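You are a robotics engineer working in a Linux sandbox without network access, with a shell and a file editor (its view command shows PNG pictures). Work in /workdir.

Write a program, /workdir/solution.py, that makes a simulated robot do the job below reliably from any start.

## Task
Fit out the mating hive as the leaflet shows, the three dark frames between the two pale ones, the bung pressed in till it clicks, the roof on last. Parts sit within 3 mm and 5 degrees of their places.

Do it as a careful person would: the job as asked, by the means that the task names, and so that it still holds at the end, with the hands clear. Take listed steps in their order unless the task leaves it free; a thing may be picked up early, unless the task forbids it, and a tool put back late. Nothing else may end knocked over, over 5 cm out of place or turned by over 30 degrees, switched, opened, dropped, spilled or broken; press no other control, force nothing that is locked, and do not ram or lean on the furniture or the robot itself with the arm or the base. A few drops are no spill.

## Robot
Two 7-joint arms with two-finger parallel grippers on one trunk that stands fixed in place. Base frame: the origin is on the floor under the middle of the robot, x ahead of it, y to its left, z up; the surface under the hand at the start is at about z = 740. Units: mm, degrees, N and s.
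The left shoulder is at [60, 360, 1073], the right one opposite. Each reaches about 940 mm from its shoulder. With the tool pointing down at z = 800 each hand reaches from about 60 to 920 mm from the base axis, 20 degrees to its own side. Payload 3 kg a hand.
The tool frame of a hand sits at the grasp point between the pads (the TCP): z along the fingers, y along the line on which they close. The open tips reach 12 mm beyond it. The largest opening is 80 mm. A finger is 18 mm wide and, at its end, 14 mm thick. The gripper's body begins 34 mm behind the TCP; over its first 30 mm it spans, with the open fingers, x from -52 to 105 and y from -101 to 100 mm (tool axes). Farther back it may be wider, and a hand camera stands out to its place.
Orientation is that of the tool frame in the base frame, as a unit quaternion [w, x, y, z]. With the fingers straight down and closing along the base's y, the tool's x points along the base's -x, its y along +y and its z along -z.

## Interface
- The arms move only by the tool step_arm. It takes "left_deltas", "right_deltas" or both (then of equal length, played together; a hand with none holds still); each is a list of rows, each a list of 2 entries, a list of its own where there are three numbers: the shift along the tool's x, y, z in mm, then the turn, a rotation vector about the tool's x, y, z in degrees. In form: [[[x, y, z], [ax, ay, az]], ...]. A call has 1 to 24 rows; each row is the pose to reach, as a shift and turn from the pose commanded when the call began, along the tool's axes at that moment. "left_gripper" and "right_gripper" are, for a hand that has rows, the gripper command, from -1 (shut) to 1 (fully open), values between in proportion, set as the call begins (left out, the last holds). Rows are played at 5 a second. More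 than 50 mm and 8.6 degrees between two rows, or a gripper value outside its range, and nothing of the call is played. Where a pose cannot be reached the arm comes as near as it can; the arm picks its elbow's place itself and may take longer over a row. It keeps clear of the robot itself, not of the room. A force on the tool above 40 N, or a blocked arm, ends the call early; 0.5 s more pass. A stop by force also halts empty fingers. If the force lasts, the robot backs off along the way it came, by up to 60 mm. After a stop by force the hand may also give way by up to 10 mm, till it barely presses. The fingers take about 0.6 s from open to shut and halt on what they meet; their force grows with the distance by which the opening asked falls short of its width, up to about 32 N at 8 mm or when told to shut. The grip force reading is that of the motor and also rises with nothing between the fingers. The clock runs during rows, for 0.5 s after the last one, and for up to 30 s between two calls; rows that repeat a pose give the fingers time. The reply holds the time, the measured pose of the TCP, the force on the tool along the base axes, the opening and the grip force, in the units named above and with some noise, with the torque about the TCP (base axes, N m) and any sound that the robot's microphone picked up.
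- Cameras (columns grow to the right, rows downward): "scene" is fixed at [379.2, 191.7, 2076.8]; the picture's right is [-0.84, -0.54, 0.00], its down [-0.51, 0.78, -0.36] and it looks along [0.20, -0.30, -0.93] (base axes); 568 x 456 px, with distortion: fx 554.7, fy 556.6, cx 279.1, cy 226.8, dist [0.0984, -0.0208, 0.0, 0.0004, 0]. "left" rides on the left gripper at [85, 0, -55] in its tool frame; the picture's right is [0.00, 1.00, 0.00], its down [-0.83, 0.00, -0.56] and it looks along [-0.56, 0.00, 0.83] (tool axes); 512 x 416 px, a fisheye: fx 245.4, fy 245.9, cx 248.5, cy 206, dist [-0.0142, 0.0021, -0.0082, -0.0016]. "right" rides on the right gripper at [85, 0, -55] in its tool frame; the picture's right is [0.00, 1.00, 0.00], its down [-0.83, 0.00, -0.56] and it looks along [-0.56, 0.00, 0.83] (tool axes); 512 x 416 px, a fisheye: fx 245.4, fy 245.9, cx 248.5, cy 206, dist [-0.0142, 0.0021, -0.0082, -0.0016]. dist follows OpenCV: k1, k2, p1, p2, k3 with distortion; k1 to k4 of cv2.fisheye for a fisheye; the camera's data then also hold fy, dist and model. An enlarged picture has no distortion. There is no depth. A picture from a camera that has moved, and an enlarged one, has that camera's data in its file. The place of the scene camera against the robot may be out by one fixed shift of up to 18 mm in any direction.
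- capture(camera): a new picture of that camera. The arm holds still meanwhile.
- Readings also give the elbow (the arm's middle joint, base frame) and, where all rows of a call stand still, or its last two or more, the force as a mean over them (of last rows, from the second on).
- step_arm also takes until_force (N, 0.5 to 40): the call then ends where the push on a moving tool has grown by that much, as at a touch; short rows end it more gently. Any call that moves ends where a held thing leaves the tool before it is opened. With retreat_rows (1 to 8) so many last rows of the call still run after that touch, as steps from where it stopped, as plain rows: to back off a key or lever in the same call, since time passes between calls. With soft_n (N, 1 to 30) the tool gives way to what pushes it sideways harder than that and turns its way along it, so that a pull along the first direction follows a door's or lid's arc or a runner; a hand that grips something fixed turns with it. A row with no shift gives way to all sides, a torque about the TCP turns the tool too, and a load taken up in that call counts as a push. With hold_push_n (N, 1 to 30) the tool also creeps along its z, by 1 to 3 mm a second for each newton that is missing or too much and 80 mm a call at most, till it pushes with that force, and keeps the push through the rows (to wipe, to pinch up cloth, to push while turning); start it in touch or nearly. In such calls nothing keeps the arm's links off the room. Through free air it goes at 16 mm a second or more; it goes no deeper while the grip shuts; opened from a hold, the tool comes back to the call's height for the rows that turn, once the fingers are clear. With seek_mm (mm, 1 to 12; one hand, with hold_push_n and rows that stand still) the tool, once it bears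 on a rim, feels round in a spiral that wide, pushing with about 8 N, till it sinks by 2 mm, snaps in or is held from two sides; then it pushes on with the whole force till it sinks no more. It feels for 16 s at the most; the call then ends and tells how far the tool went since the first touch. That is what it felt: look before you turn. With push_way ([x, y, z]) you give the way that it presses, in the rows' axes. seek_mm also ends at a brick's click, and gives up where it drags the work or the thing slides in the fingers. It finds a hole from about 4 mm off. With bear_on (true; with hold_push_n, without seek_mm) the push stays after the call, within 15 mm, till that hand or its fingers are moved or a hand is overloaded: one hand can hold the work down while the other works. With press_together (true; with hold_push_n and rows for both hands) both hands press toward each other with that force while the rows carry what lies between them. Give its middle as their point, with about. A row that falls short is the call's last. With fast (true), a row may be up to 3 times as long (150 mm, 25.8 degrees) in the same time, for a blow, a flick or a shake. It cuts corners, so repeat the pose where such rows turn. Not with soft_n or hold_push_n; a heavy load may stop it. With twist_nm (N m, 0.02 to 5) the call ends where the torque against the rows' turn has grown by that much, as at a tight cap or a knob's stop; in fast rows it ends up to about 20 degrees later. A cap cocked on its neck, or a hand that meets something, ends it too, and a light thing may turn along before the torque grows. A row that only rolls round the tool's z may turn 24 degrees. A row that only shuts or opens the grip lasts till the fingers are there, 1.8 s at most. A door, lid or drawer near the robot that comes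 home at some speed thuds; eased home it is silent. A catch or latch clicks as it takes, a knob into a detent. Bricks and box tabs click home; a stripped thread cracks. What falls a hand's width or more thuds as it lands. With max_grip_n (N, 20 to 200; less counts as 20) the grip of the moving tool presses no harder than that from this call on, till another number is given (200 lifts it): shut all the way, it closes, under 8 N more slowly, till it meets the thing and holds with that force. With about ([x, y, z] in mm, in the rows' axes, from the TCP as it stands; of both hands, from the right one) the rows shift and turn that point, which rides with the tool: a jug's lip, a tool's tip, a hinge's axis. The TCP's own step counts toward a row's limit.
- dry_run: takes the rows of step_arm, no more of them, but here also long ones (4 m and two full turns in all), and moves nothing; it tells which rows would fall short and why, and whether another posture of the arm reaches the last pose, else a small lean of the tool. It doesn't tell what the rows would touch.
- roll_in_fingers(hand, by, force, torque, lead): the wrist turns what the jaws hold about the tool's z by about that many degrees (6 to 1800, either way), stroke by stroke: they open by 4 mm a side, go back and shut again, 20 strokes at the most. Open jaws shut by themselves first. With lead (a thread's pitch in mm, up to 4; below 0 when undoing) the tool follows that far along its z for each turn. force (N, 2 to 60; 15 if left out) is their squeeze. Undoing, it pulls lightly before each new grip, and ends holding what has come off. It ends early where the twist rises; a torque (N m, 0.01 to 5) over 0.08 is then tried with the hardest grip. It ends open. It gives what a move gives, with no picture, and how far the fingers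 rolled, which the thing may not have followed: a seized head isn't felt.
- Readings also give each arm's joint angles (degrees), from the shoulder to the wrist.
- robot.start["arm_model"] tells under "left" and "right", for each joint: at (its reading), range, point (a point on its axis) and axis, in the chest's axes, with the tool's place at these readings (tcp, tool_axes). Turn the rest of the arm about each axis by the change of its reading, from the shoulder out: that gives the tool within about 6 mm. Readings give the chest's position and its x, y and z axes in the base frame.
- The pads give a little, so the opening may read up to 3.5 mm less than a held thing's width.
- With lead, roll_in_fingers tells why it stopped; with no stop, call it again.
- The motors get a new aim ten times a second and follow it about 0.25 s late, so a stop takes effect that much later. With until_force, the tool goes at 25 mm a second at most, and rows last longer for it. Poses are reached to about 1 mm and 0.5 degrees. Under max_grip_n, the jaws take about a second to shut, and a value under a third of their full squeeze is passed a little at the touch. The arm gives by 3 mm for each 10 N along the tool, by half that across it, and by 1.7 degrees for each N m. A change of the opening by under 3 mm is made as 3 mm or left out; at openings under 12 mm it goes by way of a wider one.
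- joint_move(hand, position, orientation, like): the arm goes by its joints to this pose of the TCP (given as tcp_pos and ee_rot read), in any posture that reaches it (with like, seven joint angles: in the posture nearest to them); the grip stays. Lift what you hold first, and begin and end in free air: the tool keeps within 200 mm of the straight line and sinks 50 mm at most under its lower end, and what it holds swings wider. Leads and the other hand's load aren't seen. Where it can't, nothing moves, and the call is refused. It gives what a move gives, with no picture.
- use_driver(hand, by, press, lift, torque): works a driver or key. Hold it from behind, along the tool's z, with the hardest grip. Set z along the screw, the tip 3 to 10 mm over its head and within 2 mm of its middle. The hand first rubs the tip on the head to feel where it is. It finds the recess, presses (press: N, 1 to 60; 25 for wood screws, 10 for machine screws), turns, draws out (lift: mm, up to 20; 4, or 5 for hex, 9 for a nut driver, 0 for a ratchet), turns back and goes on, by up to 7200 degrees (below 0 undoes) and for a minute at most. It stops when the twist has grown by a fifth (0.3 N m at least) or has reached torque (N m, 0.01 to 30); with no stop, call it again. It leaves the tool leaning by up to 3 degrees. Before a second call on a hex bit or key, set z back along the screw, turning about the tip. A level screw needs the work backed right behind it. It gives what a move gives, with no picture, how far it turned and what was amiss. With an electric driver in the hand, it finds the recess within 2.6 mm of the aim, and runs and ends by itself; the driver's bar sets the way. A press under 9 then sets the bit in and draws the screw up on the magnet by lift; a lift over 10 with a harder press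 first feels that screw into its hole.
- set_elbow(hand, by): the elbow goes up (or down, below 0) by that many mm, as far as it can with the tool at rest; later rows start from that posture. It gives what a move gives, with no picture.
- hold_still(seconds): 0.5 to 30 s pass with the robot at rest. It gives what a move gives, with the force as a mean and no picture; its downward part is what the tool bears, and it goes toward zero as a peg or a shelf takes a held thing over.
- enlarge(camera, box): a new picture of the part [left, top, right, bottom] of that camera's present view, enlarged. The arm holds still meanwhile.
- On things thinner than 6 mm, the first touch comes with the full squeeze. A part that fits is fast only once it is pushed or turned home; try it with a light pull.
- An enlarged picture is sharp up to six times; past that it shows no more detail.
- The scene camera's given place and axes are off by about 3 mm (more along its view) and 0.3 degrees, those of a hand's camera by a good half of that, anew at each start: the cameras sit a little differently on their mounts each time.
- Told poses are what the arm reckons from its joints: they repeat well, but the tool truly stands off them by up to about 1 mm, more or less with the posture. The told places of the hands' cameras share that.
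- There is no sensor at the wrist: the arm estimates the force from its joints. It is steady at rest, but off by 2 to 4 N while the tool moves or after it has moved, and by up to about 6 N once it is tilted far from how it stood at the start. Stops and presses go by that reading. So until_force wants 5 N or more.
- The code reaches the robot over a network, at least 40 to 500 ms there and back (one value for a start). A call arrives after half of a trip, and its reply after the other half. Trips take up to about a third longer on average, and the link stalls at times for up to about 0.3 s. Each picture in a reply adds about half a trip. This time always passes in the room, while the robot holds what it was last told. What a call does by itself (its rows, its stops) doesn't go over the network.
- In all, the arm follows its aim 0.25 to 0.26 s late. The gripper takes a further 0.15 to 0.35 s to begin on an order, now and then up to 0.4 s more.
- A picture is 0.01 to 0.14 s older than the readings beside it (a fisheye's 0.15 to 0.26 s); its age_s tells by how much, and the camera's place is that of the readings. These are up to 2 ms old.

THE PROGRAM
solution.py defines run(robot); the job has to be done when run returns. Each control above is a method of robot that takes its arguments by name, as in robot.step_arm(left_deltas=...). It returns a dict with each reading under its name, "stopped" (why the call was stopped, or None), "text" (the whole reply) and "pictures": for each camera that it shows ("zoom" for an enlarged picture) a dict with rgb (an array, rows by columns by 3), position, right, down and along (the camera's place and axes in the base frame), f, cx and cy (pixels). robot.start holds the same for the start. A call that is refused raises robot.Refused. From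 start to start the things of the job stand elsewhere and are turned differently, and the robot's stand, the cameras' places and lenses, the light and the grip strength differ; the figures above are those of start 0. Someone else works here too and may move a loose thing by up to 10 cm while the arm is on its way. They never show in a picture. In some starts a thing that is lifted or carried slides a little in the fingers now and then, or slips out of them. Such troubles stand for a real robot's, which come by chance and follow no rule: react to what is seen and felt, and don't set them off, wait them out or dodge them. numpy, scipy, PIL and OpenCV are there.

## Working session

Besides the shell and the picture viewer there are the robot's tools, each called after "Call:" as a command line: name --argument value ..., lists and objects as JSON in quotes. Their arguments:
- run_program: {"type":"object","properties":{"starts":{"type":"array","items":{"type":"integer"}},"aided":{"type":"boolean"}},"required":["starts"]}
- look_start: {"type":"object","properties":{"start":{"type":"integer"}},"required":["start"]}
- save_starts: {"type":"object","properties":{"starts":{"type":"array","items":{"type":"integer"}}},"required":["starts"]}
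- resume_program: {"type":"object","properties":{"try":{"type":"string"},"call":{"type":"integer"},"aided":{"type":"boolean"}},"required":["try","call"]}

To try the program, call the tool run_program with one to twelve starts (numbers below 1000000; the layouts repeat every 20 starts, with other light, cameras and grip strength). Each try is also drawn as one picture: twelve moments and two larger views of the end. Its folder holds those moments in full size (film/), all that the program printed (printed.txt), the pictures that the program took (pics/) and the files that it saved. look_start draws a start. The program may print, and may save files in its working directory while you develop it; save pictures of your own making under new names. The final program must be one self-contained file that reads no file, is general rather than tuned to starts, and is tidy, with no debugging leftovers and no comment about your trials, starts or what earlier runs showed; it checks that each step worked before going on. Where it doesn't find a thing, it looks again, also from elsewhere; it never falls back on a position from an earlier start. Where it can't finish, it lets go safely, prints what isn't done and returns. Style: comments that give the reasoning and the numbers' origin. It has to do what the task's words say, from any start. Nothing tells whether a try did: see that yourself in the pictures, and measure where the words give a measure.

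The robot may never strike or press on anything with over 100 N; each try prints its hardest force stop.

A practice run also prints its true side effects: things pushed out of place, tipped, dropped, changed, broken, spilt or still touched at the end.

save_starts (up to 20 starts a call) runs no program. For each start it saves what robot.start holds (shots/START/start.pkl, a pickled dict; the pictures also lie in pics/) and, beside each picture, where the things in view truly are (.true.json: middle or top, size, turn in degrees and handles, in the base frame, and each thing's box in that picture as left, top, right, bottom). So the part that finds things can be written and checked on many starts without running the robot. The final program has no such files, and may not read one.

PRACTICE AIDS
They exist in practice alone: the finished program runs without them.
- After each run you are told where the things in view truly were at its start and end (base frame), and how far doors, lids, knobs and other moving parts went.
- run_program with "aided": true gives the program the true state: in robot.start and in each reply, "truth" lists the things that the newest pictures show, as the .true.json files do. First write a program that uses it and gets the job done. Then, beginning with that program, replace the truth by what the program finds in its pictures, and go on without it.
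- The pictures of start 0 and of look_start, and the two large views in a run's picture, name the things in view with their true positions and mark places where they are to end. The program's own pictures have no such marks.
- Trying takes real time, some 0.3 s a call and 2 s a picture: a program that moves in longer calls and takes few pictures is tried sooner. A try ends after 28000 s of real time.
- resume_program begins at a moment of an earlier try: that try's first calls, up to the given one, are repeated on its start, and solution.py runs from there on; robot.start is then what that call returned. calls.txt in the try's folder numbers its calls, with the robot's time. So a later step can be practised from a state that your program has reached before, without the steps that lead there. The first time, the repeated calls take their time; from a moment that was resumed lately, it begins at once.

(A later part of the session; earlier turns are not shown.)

```bash
cd /workdir; ls; ls runs | tail -20; wc -l src/*.py; cat src/a_geometry.py src/b_shapes.py
```

```text
dev
main.py
pics
runs
shots
solution.py
src
start0
009_start38
009_start39
010_start20
010_start21
010_start22
011_start1
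012_start1
013_start1
014_start1
015_start1
016_start1
017_start1
018_start2
018_start3
019_start3
019_start4
019_start5
019_start6
019_start7
019_start8
  119 src/a_geometry.py
  166 src/b_shapes.py
  185 src/c_vision.py
  144 src/d_hand.py
  444 src/e_job.py
 1058 total
import copy
import functools
import itertools

import cv2
import numpy as np
from scipy.spatial.transform import Rotation

TABLE = 740.0  # height of the bench, as the robot's description gives it


class Trouble(Exception):
    """A step did not go as planned; the caller tidies up and tries again."""


# ---------------------------------------------------------------- geometry
# A pose is a 4 x 4 matrix. A box is the matrix that maps the cube [-1, 1]^3 onto it.

def motion(six):
    """Pose(s) from a shift (mm) and a rotation vector (degrees)."""
    six = np.asarray(six, float)
    out = np.zeros(six.shape[:-1] + (4, 4))
    out[..., :3, :3] = Rotation.from_rotvec(six[..., 3:], degrees=True).as_matrix()
    out[..., :3, 3], out[..., 3, 3] = six[..., :3], 1
    return out


def six_of(pose):
    return np.r_[pose[:3, 3], Rotation.from_matrix(pose[:3, :3]).as_rotvec(degrees=True)]


def at(x=0.0, y=0.0, z=0.0, yaw=0.0):
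    return motion([x, y, z, 0, 0, yaw])


def pitch(angle):
    return motion([0, 0, 0, 0, angle, 0])


def inv(pose):
    return np.linalg.inv(pose)


def apply(pose, points):
    return points @ np.swapaxes(pose[..., :3, :3], -1, -2) + pose[..., None, :3, 3]


def apart(a, b):
    """Distance (mm) and angle (degrees) between two poses."""
    six = six_of(inv(a) @ b)
    return np.linalg.norm(six[:3]), np.linalg.norm(six[3:])


def box(xs, ys, zs):
    """A box from its spans along the axes; a single number h stands for -h to h."""
    spans = np.array([s if np.ndim(s) else (-s, s) for s in (xs, ys, zs)], float)
    return at(*spans.mean(1)) @ np.diag(np.r_[np.ptp(spans, axis=1) / 2, 1])


def grown(boxes, by):
    out = np.array(boxes)
    out[:, :3, :3] *= 1 + by / np.linalg.norm(out[:, :3, :3], axis=1, keepdims=True)
    return out


def gap(some, others):
    """Least clearance between two sets of boxes (separating axes); below 0 they overlap."""
    a, b = np.broadcast_arrays(some[:, None, :3, :3].swapaxes(2, 3), others[None, :, :3, :3].swapaxes(2, 3))
    crosses = np.cross(a[:, :, :, None], b[:, :, None]).reshape(a.shape[:2] + (9, 3))
    axes = np.concatenate([a, b, crosses], 2)
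    lengths = np.linalg.norm(axes, axis=3)
    axes = (axes / np.maximum(lengths, 1e-6)[..., None]).swapaxes(2, 3)
    between = (some[:, None, :3, 3] - others[None, :, :3, 3])[:, :, None]
    room = np.abs(between @ axes).sum(2) - np.abs(a @ axes).sum(2) - np.abs(b @ axes).sum(2)
    return np.where(lengths > 1e-6, room, -np.inf).max(2).min()


def hidden(eye, points, boxes):
    """Which of the points lie behind one of the boxes, as seen from the eye."""
    to_cube = inv(boxes)
    start = apply(to_cube, points)
    way = apply(to_cube, eye[None]) - start
    way[np.abs(way) < 1e-9] = 1e-9
    a, b = (-1 - start) / way, (1 - start) / way
    enter, leave = np.minimum(a, b).max(2), np.maximum(a, b).min(2)
    return ((leave > np.maximum(enter, 0)) & (enter < 1)).any(0)


CORNERS = np.array(list(itertools.product((-1.0, 1.0), repeat=3)))


def loop(points):
    return [(points[i - 1], points[i]) for i in range(len(points))]


def rectangle(hx, hy, z):
    return loop([(-hx, -hy, z), (hx, -hy, z), (hx, hy, z), (-hx, hy, z)])


def circle(radius, z):
    return loop([(radius * np.cos(a), radius * np.sin(a), z) for a in np.arange(48) * np.pi / 24])


def box_edges(*boxes):
    pairs = [(i, j) for i in range(8) for j in range(i) if np.abs(CORNERS[i] - CORNERS[j]).sum() == 2]
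    return [(c[i], c[j]) for c in apply(np.array(boxes), CORNERS) for i, j in pairs]


def along(edges, spacing):
    """Evenly spread points on the edges, the step from each to the next, and its edge's number."""
    points, steps, numbers = [], [], []
    for k, (a, b) in enumerate(np.array(edges, float)):
        n = max(1, round(np.linalg.norm(b - a) / spacing))
        points.append(a + (np.arange(n)[:, None] + 0.5) / n * (b - a))
        steps.append(np.tile((b - a) / n, (n, 1)))
        numbers += [k] * n
    return np.concatenate(points), np.concatenate(steps), np.array(numbers)


# ---------------------------------------------------------------- the kit
# Sizes were measured in enlarged pictures from several sides. Each origin is the middle of
# the thing's underside, with z up as it stands in the finished hive.

class Shape:
    """edges: what a picture shows of it. boxes: its bulk. tint: log(R/G), log(B/G) and log
    brightness against the picture's median, then their spreads. face: lines on a surface of
    that tint; border: lines just beside that surface. turns: yaws under which it is the same.
    mouth: its height over its seat when it meets the narrow place that it has to enter."""

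    def __init__(self, name, edges, boxes, tint=None, face=(), border=(), turns=(0, 180), holds=(), mouth=0.0,
                 plain=True, screens=None):
        self.name, self.boxes, self.tint, self.plain = name, np.array(boxes), tint, plain
        self.turns, self.holds, self.mouth = turns, holds, mouth
        self.screens = grown(screens or boxes, 0.3)
        self.sampled = along(edges, 0.5)
        self.corners = apply(self.boxes, CORNERS).reshape(-1, 3)
        self.radius = np.linalg.norm(self.corners[:, :2], axis=1).max()
        self.height = self.corners[:, 2].max()
        if tint:
            self.face, self.border = (along(lines, self.radius / 16)[0] for lines in (face, border))

    def contour(self, eye):
        return self.sampled

    def loaded(self, boxes):
        """The same shape, partly hidden by what has been put into it."""
        other = copy.copy(self)
        other.boxes = np.concatenate([self.boxes, *boxes])
        return other


class Knob(Shape):
    """The bung's head is a drum with rounded edges, so its outline depends on the view."""
    drum, fillet, middle, half = 15.9, 1.1, 13.5, 7.5

    def contour(self, eye):
        ways = np.array(circle(1, 0))[:, 0, :2]
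        slope = np.arctan2(self.drum - ways @ eye[:2], eye[2] - self.middle)  # of the surface's normal
        radius = self.drum + self.fillet * (np.cos(slope) - 1)
        z = self.middle + (self.half - self.fillet) * np.sign(slope) + self.fillet * np.sin(slope)
        points, steps, numbers = along(loop(np.c_[ways * radius[:, None], z]), 0.25)
        return points, steps, numbers // 4


class Hold:
    """A rib to pinch: its top's middle, its direction, its thickness, the openings with which to
    come over it and to leave it, how deep the fingertips go, how far off its middle they may be."""

    def __init__(self, top, yaw, width, opening, release, depth, slide=0.0, cost=0.0, rolls=(0,)):
        self.pose, self.width, self.opening, self.release = at(*top, yaw), width, opening, release
        self.depth, self.slide, self.cost, self.rolls = depth, slide, cost, rolls


FLOOR, LEDGE, RIM, ROOF_SEAT = 20.0, 143.0, 150.0, 138.0  # heights in the hive body
NOTCHES, SLOT = [-99.0 + 34.0 * k for k in range(5)], 60.5  # along its x; +x is the feeder's end


def hive_shape():
    cx, cy = 118.15, 56.15  # half sizes of the cavity
    landing = box((-89.5, 9.5), (-98, -74), (0, 17))
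    edges = rectangle(136, 74, RIM) + rectangle(127.2, 68.2, RIM) + rectangle(cx, cy, FLOOR)
    edges += rectangle(136, 74, 0) + [(a, b) for a, b in box_edges(landing) if a[2] == b[2] == 17]
    boxes = [box(136, 74, (0, FLOOR)), landing]
    cuts = [(x - 8.85, x + 8.85, 67.15) for x in NOTCHES] + [(SLOT - 3.25, SLOT + 3.25, 61.15)]
    teeth = np.reshape([-cx] + [x for cut in cuts for x in cut[:2]] + [cx], (-1, 2))
    for s in (-1, 1):
        edges += [((s * cx, -cy, LEDGE), (s * cx, cy, LEDGE))]
        edges += [((x, s * 74, 0), (x, s * 74, RIM)) for x in (-136, 136)]
        edges += [((a, s * cy, LEDGE), (b, s * cy, LEDGE)) for a, b in teeth]
        edges += [((x, s * cy, LEDGE), (x, s * cut[2], LEDGE)) for cut in cuts for x in cut[:2]]
        edges += [((x, s * cy, LEDGE), (x, s * cy, FLOOR)) for x in cuts[-1][:2]]
        boxes += [box(136, (s * 68.2, s * 74), (0, RIM)), box((s * cx, s * 136), 74, (0, LEDGE)),
                  box((s * 127.2, s * 136), 74, (0, RIM))]
    # What lies in the notches shows, so the notched walls hide nothing above 138.
    walls, low_walls = ([box(136, (s * cy, s * 74), (0, top)) for s in (-1, 1)] for top in (LEDGE, 138))
    return Shape('hive body', edges, boxes + walls, (-0.36, 0.07, 0.4, 0.15, 0.08, 0.25), rectangle(131.5, 71, RIM),
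                 rectangle(143, 81, RIM) + rectangle(108, 46, RIM), turns=(0,), plain=False, screens=boxes + low_walls)


def frame_shape(name, tint):
    boxes = [box(7.8, 65.8, (100.2, 109.8)), box(6, 52, (0, 100))]
    face = [((x, -63, 110), (x, 63, 110)) for x in (-4, 4)]
    border = rectangle(14, 72, 110) + [((-6, y, 110), (6, y, 110)) for y in (-70, -73, 70, 73)]
    # The body's long edges lie in the holder or in shade, so they are left out.
    edges = box_edges(boxes[0]) + [(a, b) for a, b in box_edges(boxes[1]) if a[1] == b[1]]
    return Shape(name, edges, boxes, tint, face, border,
                 holds=[Hold((0, 0, 110), 90, 16, 26, 20, 16, slide=20), Hold((0, 0, 110), 90, 16, 20, 20, 13, cost=8)],
                 mouth=12)


def excluder_shape():
    boxes = [box(2.5, 60, (0, 121))]
    return Shape('queen excluder', box_edges(*boxes), boxes, (0.7, -0.17, 0.05, 0.15, 0.08, 0.25),
                 [((0, -58, 121), (0, 58, 121))], rectangle(8, 66, 121),
                 holds=[Hold((0, 0, 121), 90, 5, 18, 13, 17, slide=20)], mouth=LEDGE - FLOOR)


def feeder_shape():
    x, y, top = 23.7, 52.7, 117.6  # 48 x 106 x 118, less the rounding of its edges
    edges = box_edges(box(x, y, (0.3, top))) + rectangle(21.5, 50.6, top)
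    edges += [((-21.5, side, top), (21.5, side, top)) for side in (-2.8, 2.8)]
    boxes = [box(x, y, (0.3, top - 30)), box(x, 2.5, (0.3, top))]
    for s in (-1, 1):
        boxes += [box((s * 21.5, s * x), y, (0.3, top)), box(x, (s * 50.6, s * y), (0.3, top))]
    face = rectangle(22.7, 51.7, top) + [((-20, 0, top), (20, 0, top))]
    return Shape('feeder', edges, boxes, (-0.35, -0.5, 0.25, 0.18, 0.15, 0.35), face, rectangle(30, 59, top),
                 holds=[Hold((0, 0, top), 0, 5, 24, 16, 17), Hold((0, 0, top), 90, 48, 66, 62, 22, slide=20, cost=10)],
                 mouth=LEDGE - FLOOR)


def board_shape():
    boxes = [box(126, 67, (0, 7))] + [box((x - 5.6, x + 5.6), 44.8, (7, 22.8)) for x in (-50, 50)]
    return Shape('crown board', box_edges(*boxes) + circle(12.4, 7), boxes,
                 (0.19, -0.38, 0.45, 0.06, 0.07, 0.22), rectangle(120, 61, 7), rectangle(134, 75, 7),
                 holds=[Hold((x, 0, 23), 90, 11.5, 30, 22, 13) for x in (-50, 50)], mouth=RIM - LEDGE)


def bung_shape():
    boxes = [at(yaw=a) @ box(10, 10, (6, 21)) for a in (0, 30, 60)]
    return Knob('bung', circle(16, 21), boxes, (0.5, -0.55, 0.4, 0.12, 0.2, 0.3), circle(10, 21), circle(24, 21),
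                turns=range(0, 360, 30), holds=[Hold((0, 0, 21), a, 31, 48, 40, 12) for a in range(0, 180, 30)], mouth=6)


def roof_shape():
    boxes = [box(146.5, 84.5, (0, 40)), box(39.7, 8.8, (40, 64.5))]
    return Shape('roof', box_edges(*boxes), boxes, (0.0, 0.0, 0.5, 0.08, 0.08, 0.25), rectangle(140, 78, 40),
                 rectangle(154, 92, 40), mouth=RIM - ROOF_SEAT, plain=False,
                 holds=[Hold((0, 0, 66), 0, 18, 40, 28, 20, slide=15, rolls=(0, -5, 5, -10, 10))])


def leaflet_shape():
    """A card that leans back by 30 degrees; it is only an obstacle."""
    card = at(0, -96, 0) @ motion([0, 0, 0, -30, 0, 0]) @ at(z=152) @ motion([0, 0, 0, 90, 0, 0])
    lines = [apply(card, np.array(rectangle(210 + m, 152 + m, 0))) for m in (0, -8, 10)]
    return Shape('leaflet', lines[0], [card @ box(210, 152, (-2, 0))], (0.07, -0.08, 0.55, 0.07, 0.07, 0.3),
                 lines[1], lines[2], turns=(0,))


def finger_shape():
    """The outlines of the two dark pads at the full opening, in the tool's frame."""
    edges = []
    for s in (-1, 1):
        edges += [((9, s * 49.5, 8.4), (9, s * 49.5, -4.6)), ((8, s * 48, -5.6), (-7, s * 48, -5.6))]
    return Shape('fingers', edges, [box(20, 100, (-100, -40))], plain=False)


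HIVE, EXCLUDER, FEEDER, BOARD = hive_shape(), excluder_shape(), feeder_shape(), board_shape()
PALE = frame_shape('pale frame', (0.19, -0.38, 0.55, 0.07, 0.09, 0.25))
DARK = frame_shape('dark frame', (0.38, -0.35, -0.05, 0.07, 0.09, 0.3))
BUNG, ROOF, LEAFLET, FINGERS = bung_shape(), roof_shape(), leaflet_shape(), finger_shape()
# Beside an end notch there are only 11 and 13 mm for a 14 mm finger. There a frame is held by
# its top 6 mm and let go with its lugs in the notch and the fingertips just over the ledge.
FINGERTIP_HOLD, FINGERTIP_GAP = Hold((0, 0, 110), 90, 16, 21, 21, 6), 8.0


def hand_boxes(opening):
    """The hand's bulk in the tool's frame: camera (2), rear block, wrist, body (2), fingers (6)."""
    boxes = [box((28, 115), 15, (-83, -56)), box((78, 115), 15, (-83, -50)), box((-52, -28), 25, (-83, -46)),
             box(48, 48, (-200, -100)), box(31, 101, (-100, -42)), box(21, 101, (-100, -34))]
    for s in (-1, 1):
        for z0, z1, thick in ((-6, 12, 14.3), (-14, -6, 20), (-34, -14, 27)):
            boxes.append(box(9, (s * opening / 2, s * (opening / 2 + thick)), (z0, z1)))
    return np.array(boxes)
```

```bash
cd /workdir; cat src/c_vision.py
```

```text
# ---------------------------------------------------------------- seeing

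GAMMA = 2.2  # of ordinary sRGB pictures


def pick_up(image, uv):
    """Interpolated values of an image at a 2-d array of places; zero outside it."""
    return cv2.remap(image, np.asarray(uv, np.float32), None, cv2.INTER_LINEAR)


def around(pivot, six):
    """The motion(s) `six`, made about the pivot's origin and axes."""
    return pivot @ motion(six) @ inv(pivot)


def lattice(spans, counts):
    axes = [np.linspace(-s, s, n) if n > 1 else [0.0] for s, n in zip(spans, counts)]
    return np.array(list(itertools.product(*axes)))


class View:
    """An enlarged (pinhole) picture, in which shapes are found by tint and fitted by their edges."""

    def __init__(self, picture, shift=0.0):
        self.eye = np.array(picture['position']) + shift
        self.axes = np.array([picture[k] for k in ('right', 'down', 'along')])
        self.f, self.centre = picture['f'], np.array([picture['cx'], picture['cy']])
        self.light = cv2.GaussianBlur(picture['rgb'].astype(np.float32) ** GAMMA, (0, 0), 0.7)
        self.image = self.light ** (1 / GAMMA)
        self.size = np.array(self.image.shape[1::-1])
        # Edge direction as a doubled angle, so that clutter of all directions cancels. It
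        # grows only slowly with the contrast: faint edges count too, but strong ones win.
        gx, gy = (cv2.Sobel(self.image, -1, a, 1 - a, scale=1 / 8) for a in (1, 0))
        xx, yy, xy = (gx * gx).sum(2), (gy * gy).sum(2), (gx * gy).sum(2)
        self.grain = np.dstack([xx - yy, 2 * xy]) / (xx + yy + 40)[..., None] ** 0.8
        log = np.log(self.image + 5)
        green = log[..., 1]
        self.colour = np.dstack([log[..., 0] - green, log[..., 2] - green, green - np.median(green)])

    def project(self, points):
        local = (points - self.eye) @ self.axes.T
        return self.f * local[..., :2] / np.maximum(local[..., 2:], 1.0) + self.centre

    def inside(self, uv, margin):
        return ((uv > margin) & (uv < self.size - 1 - margin)).all(-1)

    def outline(self, shape, pose, blockers, count):
        """Up to `count` visible points of the shape's edges, evenly spread in the picture:
        their places on the shape, their normals in the picture, their spacing and the visible
        length of the edge that each is on (pixels)."""
        local, steps, edge = shape.contour(apply(inv(pose), self.eye[None])[0])
        points = apply(pose, local)
        uv = self.project(points)
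        step = self.project(apply(pose, local + steps)) - uv
        length = np.linalg.norm(step, axis=1) * self.inside(uv, 5)
        spacing = max(2.5, length.sum() / count)
        i = np.flatnonzero(np.diff(np.cumsum(length) // spacing, prepend=0))
        if len(i):
            i = i[~hidden(self.eye, points[i], np.concatenate([pose @ grown(shape.boxes, -0.3), blockers]))]
        lengths = spacing * np.bincount(edge[i])[edge[i]]
        return local[i], step[i, ::-1] * [1, -1] / length[i, None], spacing, lengths

    def search(self, shape, pose, pivot, spans, blockers):
        """The pose on a grid of motions (+-spans about the pivot) that best lies on edges."""
        points, normals, _, lengths = self.outline(shape, pose, blockers, 400)
        if len(points) < 12:
            return pose
        # A thin part's short ends must have about as much say as its long sides.
        direction = np.c_[normals[:, 0] ** 2 - normals[:, 1] ** 2, 2 * normals.prod(1)] / (lengths + 20)[:, None]
        here = apply(pose, points)
        moved = self.project(apply(around(pivot, np.eye(6)), here)) - self.project(here)
        # How many pixels the edges move across themselves over each span decides its steps.
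        pixels = np.asarray(spans) * np.percentile(np.abs((moved * normals).sum(2)), 97, axis=1)
        stride = 1.5
        while np.prod(2 * np.ceil(pixels / stride) + 1) > 4000:
            stride *= 1.15
        counts = 2 * np.ceil(pixels / stride).astype(int) + 1
        poses = around(pivot, lattice(spans, counts)) @ pose
        grain = cv2.GaussianBlur(self.grain * self.beside(shape)[..., None], (0, 0), stride / 2.5)
        best = poses[np.einsum('pnk,nk->p', pick_up(grain, self.project(apply(poses, points))), direction).argmax()]
        if stride > 2.5:
            return self.search(shape, best, pivot, 3 * np.asarray(spans) / counts, blockers)
        return best

    def edges_near(self, shape, uv, normals, reach):
        """For each point, the offset (in normals) of a near, strong edge; nan if there is none."""
        s = np.arange(-reach - 1, reach + 1.1, 0.5)
        line = uv[:, None] + normals[:, None] * s[:, None]
        tangent = normals[:, None, ::-1] * [1, -1]
        # The lens blurs light, not grey levels; in those a bright thing would look too large.
        profile = sum(pick_up(self.light, line + k * tangent) for k in (-1.5, 0, 1.5)) / 3
        profile /= GAMMA * (profile.mean(1, keepdims=True) + 100) ** (1 - 1 / GAMMA)
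        slope = np.linalg.norm(profile[:, 2:] - profile[:, :-2], axis=2)
        a, b, c = slope[:, :-2], slope[:, 1:-1], slope[:, 2:]
        offset = s[2:-2] + 0.25 * (a - c) / np.minimum(a - 2 * b + c, -1e-6)
        merit = (((b >= a) & (b > c) & (b > 4)) * np.sqrt(b) * np.exp(-(s[2:-2] / reach) ** 2)
                 * pick_up(self.beside(shape), line[:, 2:-2]))
        rows, best = np.arange(len(uv)), merit.argmax(1)
        return np.where(merit[rows, best] > 0, offset[rows, best], np.nan)

    def refine(self, shape, pose, expected, pivot, sigmas, blockers):
        """Robust least squares on the edges, drawn to the expected pose by `sigmas` (about the
        pivot). Returns the pose, the share of edges found for the direction that has the
        fewest, and the length of edge found less that missed (pixels)."""
        weights = np.asarray(sigmas, float) ** -2
        for reach in (4, 3, 2, 2, 2):
            points, normals, spacing, lengths = self.outline(shape, pose, blockers, 900)
            if len(points) < 12:
                return pose, 0.0, 0.0
            here = apply(pose, points)
            uv = self.project(here)
            # The unit of doubt: a pixel of blur, and 0.35 mm for the shape's rounded edges.
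            unit = np.minimum(np.hypot(1, 0.35 * self.f / np.linalg.norm(here - self.eye, axis=1)), 2)[:, None]
            offset = self.edges_near(shape, uv, normals * unit, reach)
            seen, error = ~np.isnan(offset), np.nan_to_num(offset)
            moved = self.project(apply(around(pivot, 0.01 * np.eye(6)), here)) - uv
            slopes = 100 * (moved * normals / unit).sum(2).T
            off = six_of(inv(pivot) @ pose @ inv(expected) @ pivot)
            trust = spacing / (2 + 0.04 * lengths)  # however long an edge is, it may be 0.2 units off
            step = np.zeros(6)
            for _ in range(3):
                w = seen * trust / (1 + ((error - slopes @ step) / (0.25 * reach)) ** 2)
                step = np.linalg.solve(slopes.T * w @ slopes + np.diag(weights), slopes.T * w @ error - weights * off)
            pose = around(pivot, step) @ pose
        good = seen & (np.abs(error - slopes @ step) < 1.1)
        across = (normals @ [[1, 0.7, 0, -0.7], [0, 0.7, 1, 0.7]]) ** 4
        support = ((good @ across + 0.5) / (across.sum(0) + 2)).min()
        return pose, support, spacing * (good.sum() - 0.7 * (~good).sum())

    @functools.lru_cache(maxsize=8)
    def tinted(self, shape, slack=(1, 1, 1)):
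        """How much each pixel has of the shape's tint, from 0 to 1."""
        misfit = (((self.colour - shape.tint[:3]) / shape.tint[3:] / slack) ** 2).sum(2)
        return np.exp(-0.5 * misfit).astype(np.float32)

    def beside(self, shape):
        """Where a shape's edges can be: one of a single colour has that hue on one side of each."""
        if not shape.plain:
            return np.ones(self.image.shape[:2], np.float32)
        return cv2.dilate(np.clip(2 * self.tinted(shape, (2.5, 2.5, np.inf)) - 0.3, 0, 1), np.ones((5, 5)))

    def tint_score(self, shape, poses):
        """The tint on the shape's face less that beside it, for each of a stack of poses."""
        face, border = (pick_up(self.tinted(shape), self.project(apply(poses, p))).mean(1)
                        for p in (shape.face, shape.border))
        return face - 0.6 * border

    def candidates(self, shape, rest, count):
        """Where the shape's tint suggests that it stands; `rest` is its pose but for place and yaw."""
        face, border = apply(rest, shape.face), apply(rest, shape.border)
        cell = 3.0
        xs, ys = np.arange(150, 1150, cell), np.arange(-900, 700, cell)  # the bench
        level = np.full((len(ys), len(xs)), face[:, 2].mean())
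        flat = pick_up(self.tinted(shape), self.project(np.dstack([*np.meshgrid(xs, ys), level])))
        best, best_yaw = np.full(flat.shape, -1.0, np.float32), np.zeros(flat.shape)
        n = int(np.linalg.norm(border[:, :2], axis=1).max() / cell) + 2
        for yaw in np.arange(0, 360 / max(len(shape.turns), 2), max(3, 240 / shape.radius)):
            kernel = np.zeros((2 * n + 1, 2 * n + 1), np.float32)
            for points, weight in ((face, 1.0), (border, -0.6)):
                i = np.rint(apply(at(yaw=yaw), points)[:, :2] / cell).astype(int) + n
                np.add.at(kernel, (i[:, 1], i[:, 0]), weight / len(points))
            score = cv2.filter2D(flat, -1, kernel, borderType=cv2.BORDER_CONSTANT)
            best_yaw[score > best] = yaw
            best = np.maximum(best, score)
        peaks = np.argwhere((best == cv2.dilate(best, np.ones((9, 9)))) & (best > max(0.08, 0.4 * best.max())))
        peaks = sorted(map(tuple, peaks), key=lambda p: -best[p])[:count]
        return [at(xs[column], ys[row], 0, best_yaw[row, column]) @ rest for row, column in peaks]

    def find(self, shape, rest, blockers, count=4):
        """Sightings of the shape anywhere on the bench, as (merit, pose)."""
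        sightings = []
        span = 2 + shape.radius / 25  # how far off the tint alone may put it
        for pose in self.candidates(shape, rest, count):
            for turn in (0,) if 180 in shape.turns else (0, 180):
                guess = pose @ at(yaw=turn)
                pivot = at(*apply(guess, shape.corners).mean(0))
                spans = (span, span, 0, 0, 0, 0 if isinstance(shape, Knob) else 3)
                fitted, support, evidence = self.refine(shape, self.search(shape, guess, pivot, spans, blockers),
                                                        guess, pivot, (8, 8, 1, 0.3, 0.3, 8), blockers)
                tint = self.tint_score(shape, fitted[None])[0]
                if support > 0.35 and tint > 0.12 and evidence > 0:
                    sightings.append((tint * support * np.sqrt(evidence), fitted))
        return sightings
```

```bash
cd /workdir; cat src/d_hand.py
```

```text
# ---------------------------------------------------------------- a hand

GUARD = 8.0  # N: over the 2 to 4 N by which the force reads wrong while the tool moves


class Dropped(Trouble):
    """The held part has left the fingers."""


class Hand:
    """pose: the tool as measured. aim: the tool as last commanded, which rows refer to."""

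    def __init__(self, robot, side):
        start = robot.start
        self.robot, self.side, self.sign = robot, side, 1 if side == 'left' else -1
        self.held, self.grasp, self.clicks = None, None, 0
        self.read(start)
        self.aim = self.pose
        self.shoulder = np.array(start['chest position']) + start['arm_model'][side]['point'][1]
        self.lens = start['pictures'][side]
        camera = at(*self.lens['position'])
        camera[:3, :3] = np.transpose([self.lens[k] for k in ('right', 'down', 'along')])
        self.mount = inv(self.pose) @ camera
        self.camera_shift = np.zeros(3)  # true place less told place, in the tool's frame

    def read(self, reply):
        w, x, y, z = reply[self.side + '_ee_rot']
        self.pose = at(*reply[self.side + '_tcp_pos'])
        self.pose[:3, :3] = Rotation.from_quat([x, y, z, w]).as_matrix()
        self.width = reply[self.side + '_grip_width']
        self.clicks += 'snap' in reply['text'] or 'click' in reply['text']
        self.force = np.array(reply[self.side + '_ft_force'])

    def bearing(self, pose):
        x, y = pose[:2, 3] - self.shoulder[:2]
        return np.degrees(np.arctan2(y, x)) - 45 * self.sign

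    def twist(self, pose):
        """About how far the last joint stands from the middle of its range (+-164 degrees)."""
        return (np.degrees(np.arctan2(-pose[0, 1], pose[1, 1])) - self.bearing(pose) + 180) % 360 - 180

    def span(self, pose):
        """Shoulder to wrist. By the arm's model the wrist lies 207 mm behind the tool and 88 mm
        to the shoulder's side, and the span can be 212 to 719 mm."""
        way = pose[:3, 3] - 207 * pose[:3, 2] - self.shoulder
        axial = way @ pose[:3, 2]
        return np.hypot(axial, np.linalg.norm(way - axial * pose[:3, 2]) - 88)

    def slack(self, pose):
        """Millimetres of reach to spare, with a margin to the stretched and the folded arm."""
        span = self.span(pose)
        return min(705 - span, span - 260, 5 * (150 - abs(self.twist(pose))))

    def nearer(self, pose, by):
        """The pose drawn level toward the shoulder, though no nearer to it than 450 mm."""
        way = self.shoulder[:2] - pose[:2, 3]
        distance = np.linalg.norm(way)
        return at(*(way / distance * np.clip(min(by, distance - 450), 0, None))) @ pose

    def reachable(self, pose):
        return self.nearer(pose, self.span(pose) - 708)

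    def between(self, a, b, step):
        """Rows from a to b that turn the way that keeps the last joint in its range."""
        ha, hb = (self.twist(p) + self.bearing(p) for p in (a, b))
        tilt_a, tilt_b = (inv(at(*p[:3, 3], h)) @ p for p, h in ((a, ha), (b, hb)))
        tilt, shift = six_of(inv(tilt_a) @ tilt_b), b[:3, 3] - a[:3, 3]
        turn = abs(hb - ha) + np.linalg.norm(tilt)
        n = int(max(np.linalg.norm(shift) / step, turn / min(8, step / 3))) + 1
        return [at(*(a[:3, 3] + t * shift), ha + t * (hb - ha)) @ tilt_a @ motion(t * tilt)
                for t in np.arange(1, n + 1) / n]

    def play(self, poses, opening=None, **options):
        """Runs the rows; True if something stopped them."""
        if opening is not None:
            options[self.side + '_gripper'] = opening / 40 - 1
        for i in range(0, len(poses), 20):
            rows = [six_of(inv(self.aim) @ p).reshape(2, 3).tolist() for p in poses[i:i + 20]]
            reply = self.robot.step_arm(**{self.side + '_deltas': rows}, **options)
            self.read(reply)
            self.aim = self.pose if reply['stopped'] else poses[i:i + 20][-1]
            if self.held and self.width < 0.5 * self.grasp.hold.width:
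                part = self.let_go()
                raise Dropped(f'the {part.shape.name} slipped out of the fingers', part, self)
            if reply['stopped']:
                return True
        return False

    def move(self, *goals, step=35.0, opening=None, **options):
        """Goes through the goals and rests there; anything in the way is a Trouble."""
        poses = [self.reachable(p) for a, b in zip([self.aim, *goals], goals) for p in self.between(a, b, step)]
        if self.play(poses + poses[-1:], opening, **options):
            raise Trouble(f'the {self.side} hand met something')

    def open(self, opening):
        self.play([self.aim], opening)

    def let_go(self):
        part, self.held = self.held, None
        part.attach(None)
        return part

    def ease(self, point, goal, heights):
        """Brings a frame that rides with the tool down over the goal, by way of the given heights.
        Friction leaves the tool some tenths of a millimetre off its aim, so each step makes up for
        the mean of what the earlier ones lacked. The wrist sticks within 0.3 degrees and jumps if it is urged,
        so small angles are left as they are."""
        for count, height in enumerate(heights, 1):
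            error = six_of(inv(self.pose @ point) @ at(z=height) @ goal)
            error *= np.r_[1 / count, 1 / count, 1, (np.abs(error[3:]) > (0.5, 0.5, 0.2)) / count]
            self.move(self.aim @ around(point, error), step=4, until_force=GUARD)

    def lower(self, by, step, force=GUARD):
        """Straight down; True if it met something."""
        return self.play(self.between(self.aim, at(z=-by) @ self.aim, step), until_force=force)

    def look(self, points=None, window=(-1.05, -1.0, 1.05, 0.8)):
        """A picture of as much of the points as lies in the window (tangents of the angles off
        the camera's axis); the default is all that the lens takes in beside the hand's body."""
        low, high = np.reshape(window, (2, 2))
        if points is not None:
            local = apply(inv(self.pose @ self.mount), points)
            xy = local[:, :2] / np.maximum(local[:, 2:], 1.0)
            low, high = np.clip([xy.min(0) - 0.07, xy.max(0) + 0.07], low, high)
        # The enlargement is the square round the box, so a flat box names its middle row.
        half = max(0.25, (high - low).max() / 2)
        ends = (low + high) / 2 + [[-half, 0], [half, 0]]
        r = np.linalg.norm(ends, axis=1, keepdims=True)
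        (left, a), (right, b) = [self.lens['cx'], self.lens['cy']] + self.lens['f'] * ends * np.arctan(r) / r
        area = [int(left), int((a + b) / 2) - 2, int(right), int((a + b) / 2) + 2]
        picture = self.robot.enlarge(camera=self.side, box=area)['pictures']['zoom']
        return View(picture, self.pose[:3, :3] @ self.camera_shift)

    def calibrate(self):
        """The camera sits a few millimetres off its told place; the open fingers show how."""
        view = self.look(window=(-0.72, -0.4, 0.72, 0.8))
        clear = self.pose @ FINGERS.boxes
        found = view.search(FINGERS, self.pose, self.pose, (5, 5, 5, 0, 0, 0), clear)
        found, support, _ = view.refine(FINGERS, found, self.pose, self.pose, (5, 5, 5, 0.01, 0.01, 0.01), clear)
        if support > 0.5:
            self.camera_shift -= (inv(self.pose) @ found)[:3, 3]
        return view
```

```bash
cd /workdir; sed -n 1,330p src/e_job.py
```

```text
# ---------------------------------------------------------------- the job

class Part:
    """A thing and where it is believed to be; it rides with its anchor (a hand or a part)."""

    def __init__(self, shape, pose):
        self.shape, self.anchor, self.local = shape, None, pose

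    @property
    def pose(self):
        return self.anchor.pose @ self.local if self.anchor else self.local

    @pose.setter
    def pose(self, pose):
        self.local = inv(self.anchor.pose) @ pose if self.anchor else pose

    def attach(self, anchor):
        pose, self.anchor = self.pose, anchor
        self.pose = pose

    def corners(self):
        return apply(self.pose, self.shape.corners)

    def rides_on(self, other):
        return isinstance(self.anchor, Part) and (self.anchor is other or self.anchor.rides_on(other))

    def base(self):
        return self.anchor.base() if isinstance(self.anchor, Part) else self


class Place:
    """Where a part is to go: a pose in its anchor's frame, or on the bench if there is none."""

    def __init__(self, anchor, local, press=1.5):
        self.anchor, self.local, self.press = anchor, local, press

    @property
    def pose(self):
        return self.anchor.pose @ self.local if self.anchor else self.local

    def moved(self, by):
        return Place(self.anchor, self.local @ by, self.press)


class Grip:
    """One way to take a hold. Leaning about the line of closing adds reach and leaves the part
    upright. Rolling about the rib adds a little more; the part swings square as it is lifted."""

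    def __init__(self, hand, hold, turn, lean, slide, depth, roll):
        self.hand, self.hold = hand, hold
        angle = np.radians(lean)
        rise = 12 * np.cos(angle) + 9 * abs(np.sin(angle)) - depth  # depth is that of the tip's lower corner
        centre = hold.pose @ at(x=slide, z=rise, yaw=turn)
        self.tool = centre @ pitch(180 - lean)  # in the part's frame, once it is held
        self.approach = centre @ motion([0, 0, 0, roll, 0, 0]) @ pitch(180 - lean) if roll else self.tool
        self.cost = (hold.cost + 0.3 * abs(lean) + 0.01 * lean ** 2 + 0.5 * abs(slide)
                     + 0.3 * (hold.depth - depth) ** 2 + (20 + 2 * abs(roll) if roll else 0))


DOWN = pitch(180)
BENCH = box((150, 1150), 900, (TABLE - 50, TABLE))
# What to look for, how many, and how high over the bench it rests (the holder's floor is 10 up).
KIT = [(HIVE, 1, 0), (BOARD, 1, 0), (ROOF, 1, 0), (FEEDER, 1, 0), (EXCLUDER, 1, 10), (BUNG, 1, 0),
       (DARK, 3, 10), (PALE, 2, 10)]
# Places (left, right) from which the hand cameras see the bench between them.
VANTAGES = [((525, 110), (525, -400)), ((400, -30), (400, -540)), ((600, 330), (600, -190))]
PARKS = {'left': (300, 450), 'right': (300, -620)}  # a wall stands to the left of y = 665
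PRESS = 30.0  # N: the most that a push fit takes
# Offsets (x, y, yaw) for successive tries at a narrow place, each less than its play.
NUDGES = [(0, 0, 0), (0, 0, 0), (0.6, 0, 0), (-0.6, 0, 0), (0, 0.9, 0), (0, -0.9, 0), (0, 0, 0.5), (0, 0, -0.5)]


class Job:
    def __init__(self, robot):
        self.robot = robot
        self.hands = [Hand(robot, 'left'), Hand(robot, 'right')]
        self.parts, self.known_grips = [], {}

    def every(self, shape):
        return [p for p in self.parts if p.shape is shape]

    def bulk(self, *but):
        return np.concatenate([[BENCH]] + [p.pose @ p.shape.boxes for p in self.parts if p not in but])

    def riders(self, part):
        return [p for p in self.parts if p.rides_on(part)]

    def blockers(self, hand, *but):
        """What can hide things from a hand's camera: its own fingers, the other hand, the parts."""
        other = self.other(hand)
        return np.concatenate([hand.pose @ grown(hand_boxes(hand.width)[4:], 0.5), other.pose @ hand_boxes(other.width)]
                              + [p.pose @ p.shape.screens for p in self.parts if p not in but])

    def sight(self, hand, part):
        """The part's shape with what rides on it, and whatever else may hide it."""
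        riders = self.riders(part)
        shape = part.shape.loaded([inv(part.pose) @ p.pose @ grown(p.shape.screens, 0.3) for p in riders])
        return shape, self.blockers(hand, part, *riders)

    # ------------------------------------------------------------ finding things

    def survey(self):
        """Looks over the bench, from other places too, until the whole kit is known."""
        for vantage in VANTAGES:
            order = sorted(zip(self.hands, vantage), key=lambda hv: hv[0].sign * (hv[0].pose[1, 3] - hv[1][1]))
            for hand, (x, y) in order:  # the hand that goes outward goes first
                self.travel(hand, at(x, y, TABLE + 500) @ DOWN, opening=80)
            low = [hand.calibrate() for hand in self.hands]
            views = [hand.look(window=(-0.85, -1.0, 0.85, 0.45)) for hand in self.hands]
            self.find_leaflet(low)
            for shape, count, rest in KIT:
                if len(self.every(shape)) < count:
                    self.adopt(shape, count, [s for view, hand in zip(views, self.hands) for s in
                                              view.find(shape, at(z=TABLE + rest), self.blockers(hand), count + 3)])
            missing = [shape.name for shape, count, _ in KIT if len(self.every(shape)) < count]
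            if not missing:
                return
        raise Trouble('not found: ' + ', '.join(missing))

    def adopt(self, shape, count, sightings):
        """Takes the best sightings that don't stand inside something already known."""
        for _, pose in sorted(sightings, key=lambda s: -s[0]):
            others = self.bulk(*self.every(LEAFLET))
            if len(self.every(shape)) < count and gap(pose @ shape.boxes, others) > -5:
                self.parts.append(Part(shape, pose))

    def find_leaflet(self, views):
        """The leaflet stands at the back and faces the robot; its tint places it well enough."""
        if not self.every(LEAFLET):
            pose = at(900, -100, TABLE, -90)
            for spans, counts in (((500, 200, 40), (51, 21, 9)), ((20, 20, 8), (11, 11, 9))):
                poses = pose @ np.array([at(x, y, 0, yaw) for x, y, yaw in lattice(spans, counts)])
                score = sum(view.tint_score(LEAFLET, poses) for view in views)
                pose = poses[score.argmax()]
            if score.max() > 0.15:
                self.parts.append(Part(LEAFLET, pose))

    def fit(self, view, hand, part, searches, sigmas, least=0.45):
        """Corrects a part's pose from a picture; False if it isn't about where it was."""
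        shape, blockers = self.sight(hand, part)
        pivot = part.anchor.pose if isinstance(part.anchor, Hand) else part.pose @ at(z=shape.height)
        pose = part.pose
        for spans in searches:
            pose = view.search(shape, pose, pivot, spans, blockers)
        pose, support, _ = view.refine(shape, pose, part.pose, pivot, sigmas, blockers)
        if support >= least:
            part.pose = pose
        return support >= least

    def locate(self, hand, part, view=None):
        """Measures a standing part afresh; True if it has been moved since it was last seen."""
        view = view or hand.look(part.corners())
        turn = 0 if part.shape is BUNG else 2
        if self.fit(view, hand, part, [(5, 5, 0, 0, 0, turn)], (4, 4, 1, 0.25, 0.25, 3)):
            return False
        rest = at(z=part.pose[2, 3])
        for rise in (0, 100, 100):
            if rise:
                self.travel(hand, hand.nearer(at(z=rise) @ hand.aim, 50))
            shape, blockers = self.sight(hand, part)
            sightings = hand.look().find(shape, rest, blockers, 6)
            others = self.bulk(part, *self.every(LEAFLET), *self.riders(part))
            sightings = [(merit, pose) for merit, pose in sightings if gap(pose @ part.shape.boxes, others) > -5
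                         and np.linalg.norm(pose[:3, 3] - part.pose[:3, 3]) < 160]
            if sightings:
                was = part.pose
                part.pose = max(sightings, key=lambda s: s[0])[1]
                print('MOVED', part.shape.name, six_of(inv(was) @ part.pose).round())
                return True
        raise Trouble(f'lost sight of the {part.shape.name}')

    def measure_held(self, view, hand, part):
        """A held part can shift and turn between the pads, but hardly out of their plane; to the
        other hand's camera, with its own errors, it may seem a few millimetres out of it."""
        across = 0 if part is hand.held else 4
        for spans in ((3 + across, across, 3, 0, 2, 0), (12, across, 12, 0, 12, 0)):
            if self.fit(view, hand, part, [spans, (0, 1.2, 0, 1.5, 0, 0)], (4, 0.5 + across, 4, 1, 4, 0.7)):
                return
        raise Trouble(f"can't see how the {part.shape.name} is held")

    # ------------------------------------------------------------ getting about

    def top(self, *but):
        """A height that clears everything but the leaflet."""
        return max([TABLE + RIM] + [p.corners()[:, 2].max() for p in self.parts
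                                    if p not in but and p.shape is not LEAFLET]) + 22

    def travel(self, hand, goal, opening=None):
        """Up, across and down; across bends toward the shoulder as far as the leaflet needs."""
        boxes = hand_boxes(max(hand.width, opening or 0))
        if hand.held:
            boxes = np.concatenate([boxes, hand.held.local @ hand.held.shape.boxes])
        level, obstacles = self.top(hand.held), self.bulk(hand.held)

        def raised(pose):
            return at(z=max(0.0, level - apply(pose @ boxes, CORNERS)[..., 2].min())) @ pose

        def merit(stops):
            poses = [p for a, b in zip(stops, stops[1:]) for p in hand.between(a, b, 35)]
            return min(min(gap(p @ boxes, obstacles) - 15, 0) for p in poses)

        up, over = hand.reachable(raised(hand.aim)), hand.reachable(raised(goal))
        ways = [[up, over]] + [[up, hand.nearer(up, by), hand.nearer(over, by), over] for by in (70, 160)]
        way = max(ways, key=lambda stops: round(merit(stops)))
        if up[2, 3] > hand.aim[2, 3] + 1:
            hand.move(raised(hand.aim), step=25)
        hand.move(*way[1:], goal, opening=opening)
        if apart(hand.pose, hand.aim)[0] > 12:
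            raise Trouble(f'the {hand.side} hand fell short')

    def park(self, hand):
        """Back and to its own side, where the other arm never comes."""
        goal = at(*PARKS[hand.side], TABLE + 460) @ DOWN
        if apart(hand.aim, goal)[0] > 20:
            self.travel(hand, goal)

    def watch(self, hand, part):
        """Takes a hand to where its camera sees the part from the side, at about 45 degrees,
        and where it is still clear of the other hand at work on that part."""
        x, y = part.pose[:2, 3]
        away = np.degrees(np.arctan2(PARKS[hand.side][1] - y, PARKS[hand.side][0] - x))
        goal = at(x, y, TABLE + 400, away) @ at(x=340, yaw=180) @ pitch(180 - 15)
        if apart(hand.aim, goal)[0] > 20:
            self.travel(hand, goal, opening=80)

    def other(self, hand):
        return self.hands[hand is self.hands[0]]

    # ------------------------------------------------------------ choosing a grip

    def grips(self, hold):
        """All grips on a hold, for both hands."""
        if hold not in self.known_grips:
            self.known_grips[hold] = [Grip(hand, hold, *choice) for hand in self.hands for choice in itertools.product(
                (0, 180), range(-45, 46, 5), {0, hold.slide, -hold.slide},
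                np.arange(hold.depth, min(hold.depth - 1, 7), -3), hold.rolls)]
        return self.known_grips[hold]

    def cost_at(self, hand, opening, tool, part, pose):
        """What speaks against having the tool so on the part where it stands at that pose."""
        tool = pose @ tool
        slack = hand.slack(tool)
        if slack < 0:
            return np.inf
        lifted = hand.slack(at(z=TABLE + RIM + 22 - min(pose[2, 3], TABLE + RIM)) @ tool)
        # What stands free on the bench may be drawn in a little on its way up.
        if lifted < (-20 if pose[2, 3] < TABLE + 5 else 0):
            return np.inf
        boxes = tool @ hand_boxes(opening)
        body = grown(boxes[:6], 2.5)
        room = min(gap(np.concatenate([body, boxes[6:]]), self.bulk(part)), gap(body, pose @ part.shape.boxes))
        if room < 0.3:
            return np.inf
        return (0.4 * max(0.0, 40 - min(slack, lifted)) + max(0.0, -lifted) + 2 * max(0.0, 1.5 - room)
                + 0.02 * abs(hand.twist(tool) - 45 * hand.sign))

    def take_cost(self, grip, part, pose):
        return self.cost_at(grip.hand, grip.hold.opening, grip.approach, part, pose)

    def put_cost(self, grip, part, place):
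        """Of the ways round in which the part fits the place, the best, as (cost, place)."""
        turned = [place.moved(at(yaw=t)) for t in part.shape.turns]
        return min(((self.cost_at(grip.hand, grip.hold.release, grip.tool, part, p.pose)
                     + 0.02 * apart(part.pose, p.pose)[1], p) for p in turned), key=lambda c: c[0])

    def plan(self, part, place, holds=None, start=None):
        """The best (cost, grip) that serves both where the part is and at the place."""
        best = (np.inf, None)
        for grip in sorted((g for hold in holds or part.shape.holds for g in self.grips(hold)), key=lambda g: g.cost):
            if grip.cost >= best[0]:
                break
            cost = grip.cost + self.take_cost(grip, part, part.pose if start is None else start)
            if cost < best[0]:
                best = min(best, (cost + self.put_cost(grip, part, place)[0], grip), key=lambda c: c[0])
        return best

    def stopover(self, part, place):
        """A free spot on the bench where the part can be set down and taken with another grip."""
        for x, y, yaw in itertools.product((500, 440, 380), (0, -100, 100, -200, 200, -300, 300), (0, 90)):
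            spot = Place(None, at(x, y, TABLE, yaw))
            if gap(spot.pose @ part.shape.boxes, self.bulk(part)[1:]) > 70 and self.plan(part, place, start=spot.pose)[0] < 30:
                if self.plan(part, spot)[1]:
                    return spot
        raise Trouble(f"can't reach to carry the {part.shape.name}")

    # ------------------------------------------------------------ taking and setting down

    def take(self, part, grip):
        """Looks from afar and from close by, then pinches. False if the part had been moved."""
        hand, hold = grip.hand, grip.hold
        self.park(self.other(hand))
        self.travel(hand, at(z=100) @ part.pose @ grip.approach, opening=hold.opening)
        if self.locate(hand, part):
            return False
        hand.move(at(z=hold.depth + 22) @ part.pose @ grip.approach, step=20)
        if self.locate(hand, part):
            return False
        hand.ease(inv(grip.approach) @ hold.pose, part.pose @ hold.pose, (hold.depth + 8, hold.depth + 3))
        if hand.lower(hold.depth + 3, 2.5):
            raise Trouble(f'the fingers met something at the {part.shape.name}')
        hand.open(0)
        if not hold.width - 4 < hand.width < hold.width + 2:
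            hand.open(hold.opening)
            raise Trouble(f'missed the {part.shape.name}')
        hand.held, hand.grasp, part.origin = part, grip, Place(part.anchor, part.local)
        part.anchor, part.local = hand, inv(grip.tool)
        hand.move(at(z=22) @ hand.aim, step=5)
        return True

    def align(self, hand, place):
        """One picture gives the held part and its place, so the camera's own errors cancel.
        True if the place has been moved."""
        part, anchor = hand.held, place.anchor
        if part.shape is ROOF:  # it fills the picture of the hand that holds it
            hand = self.other(hand)
            self.watch(hand, place)
        view = hand.look(np.concatenate([part.corners(), (anchor.base() if anchor else part).corners()]))
        self.measure_held(view, hand, part)
        if not anchor:
            return False
        if self.locate(hand, anchor.base(), view):
            return True
        if anchor.anchor:
            self.fit(view, hand, anchor, [], (1, 1, 1, 0.3, 0.3, 0.5))
        return False

    def enter(self, hand, place, mouth):
        """Feels the held part down through the mouth to its seat; False if it comes to bear too high."""
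        part = hand.held
```

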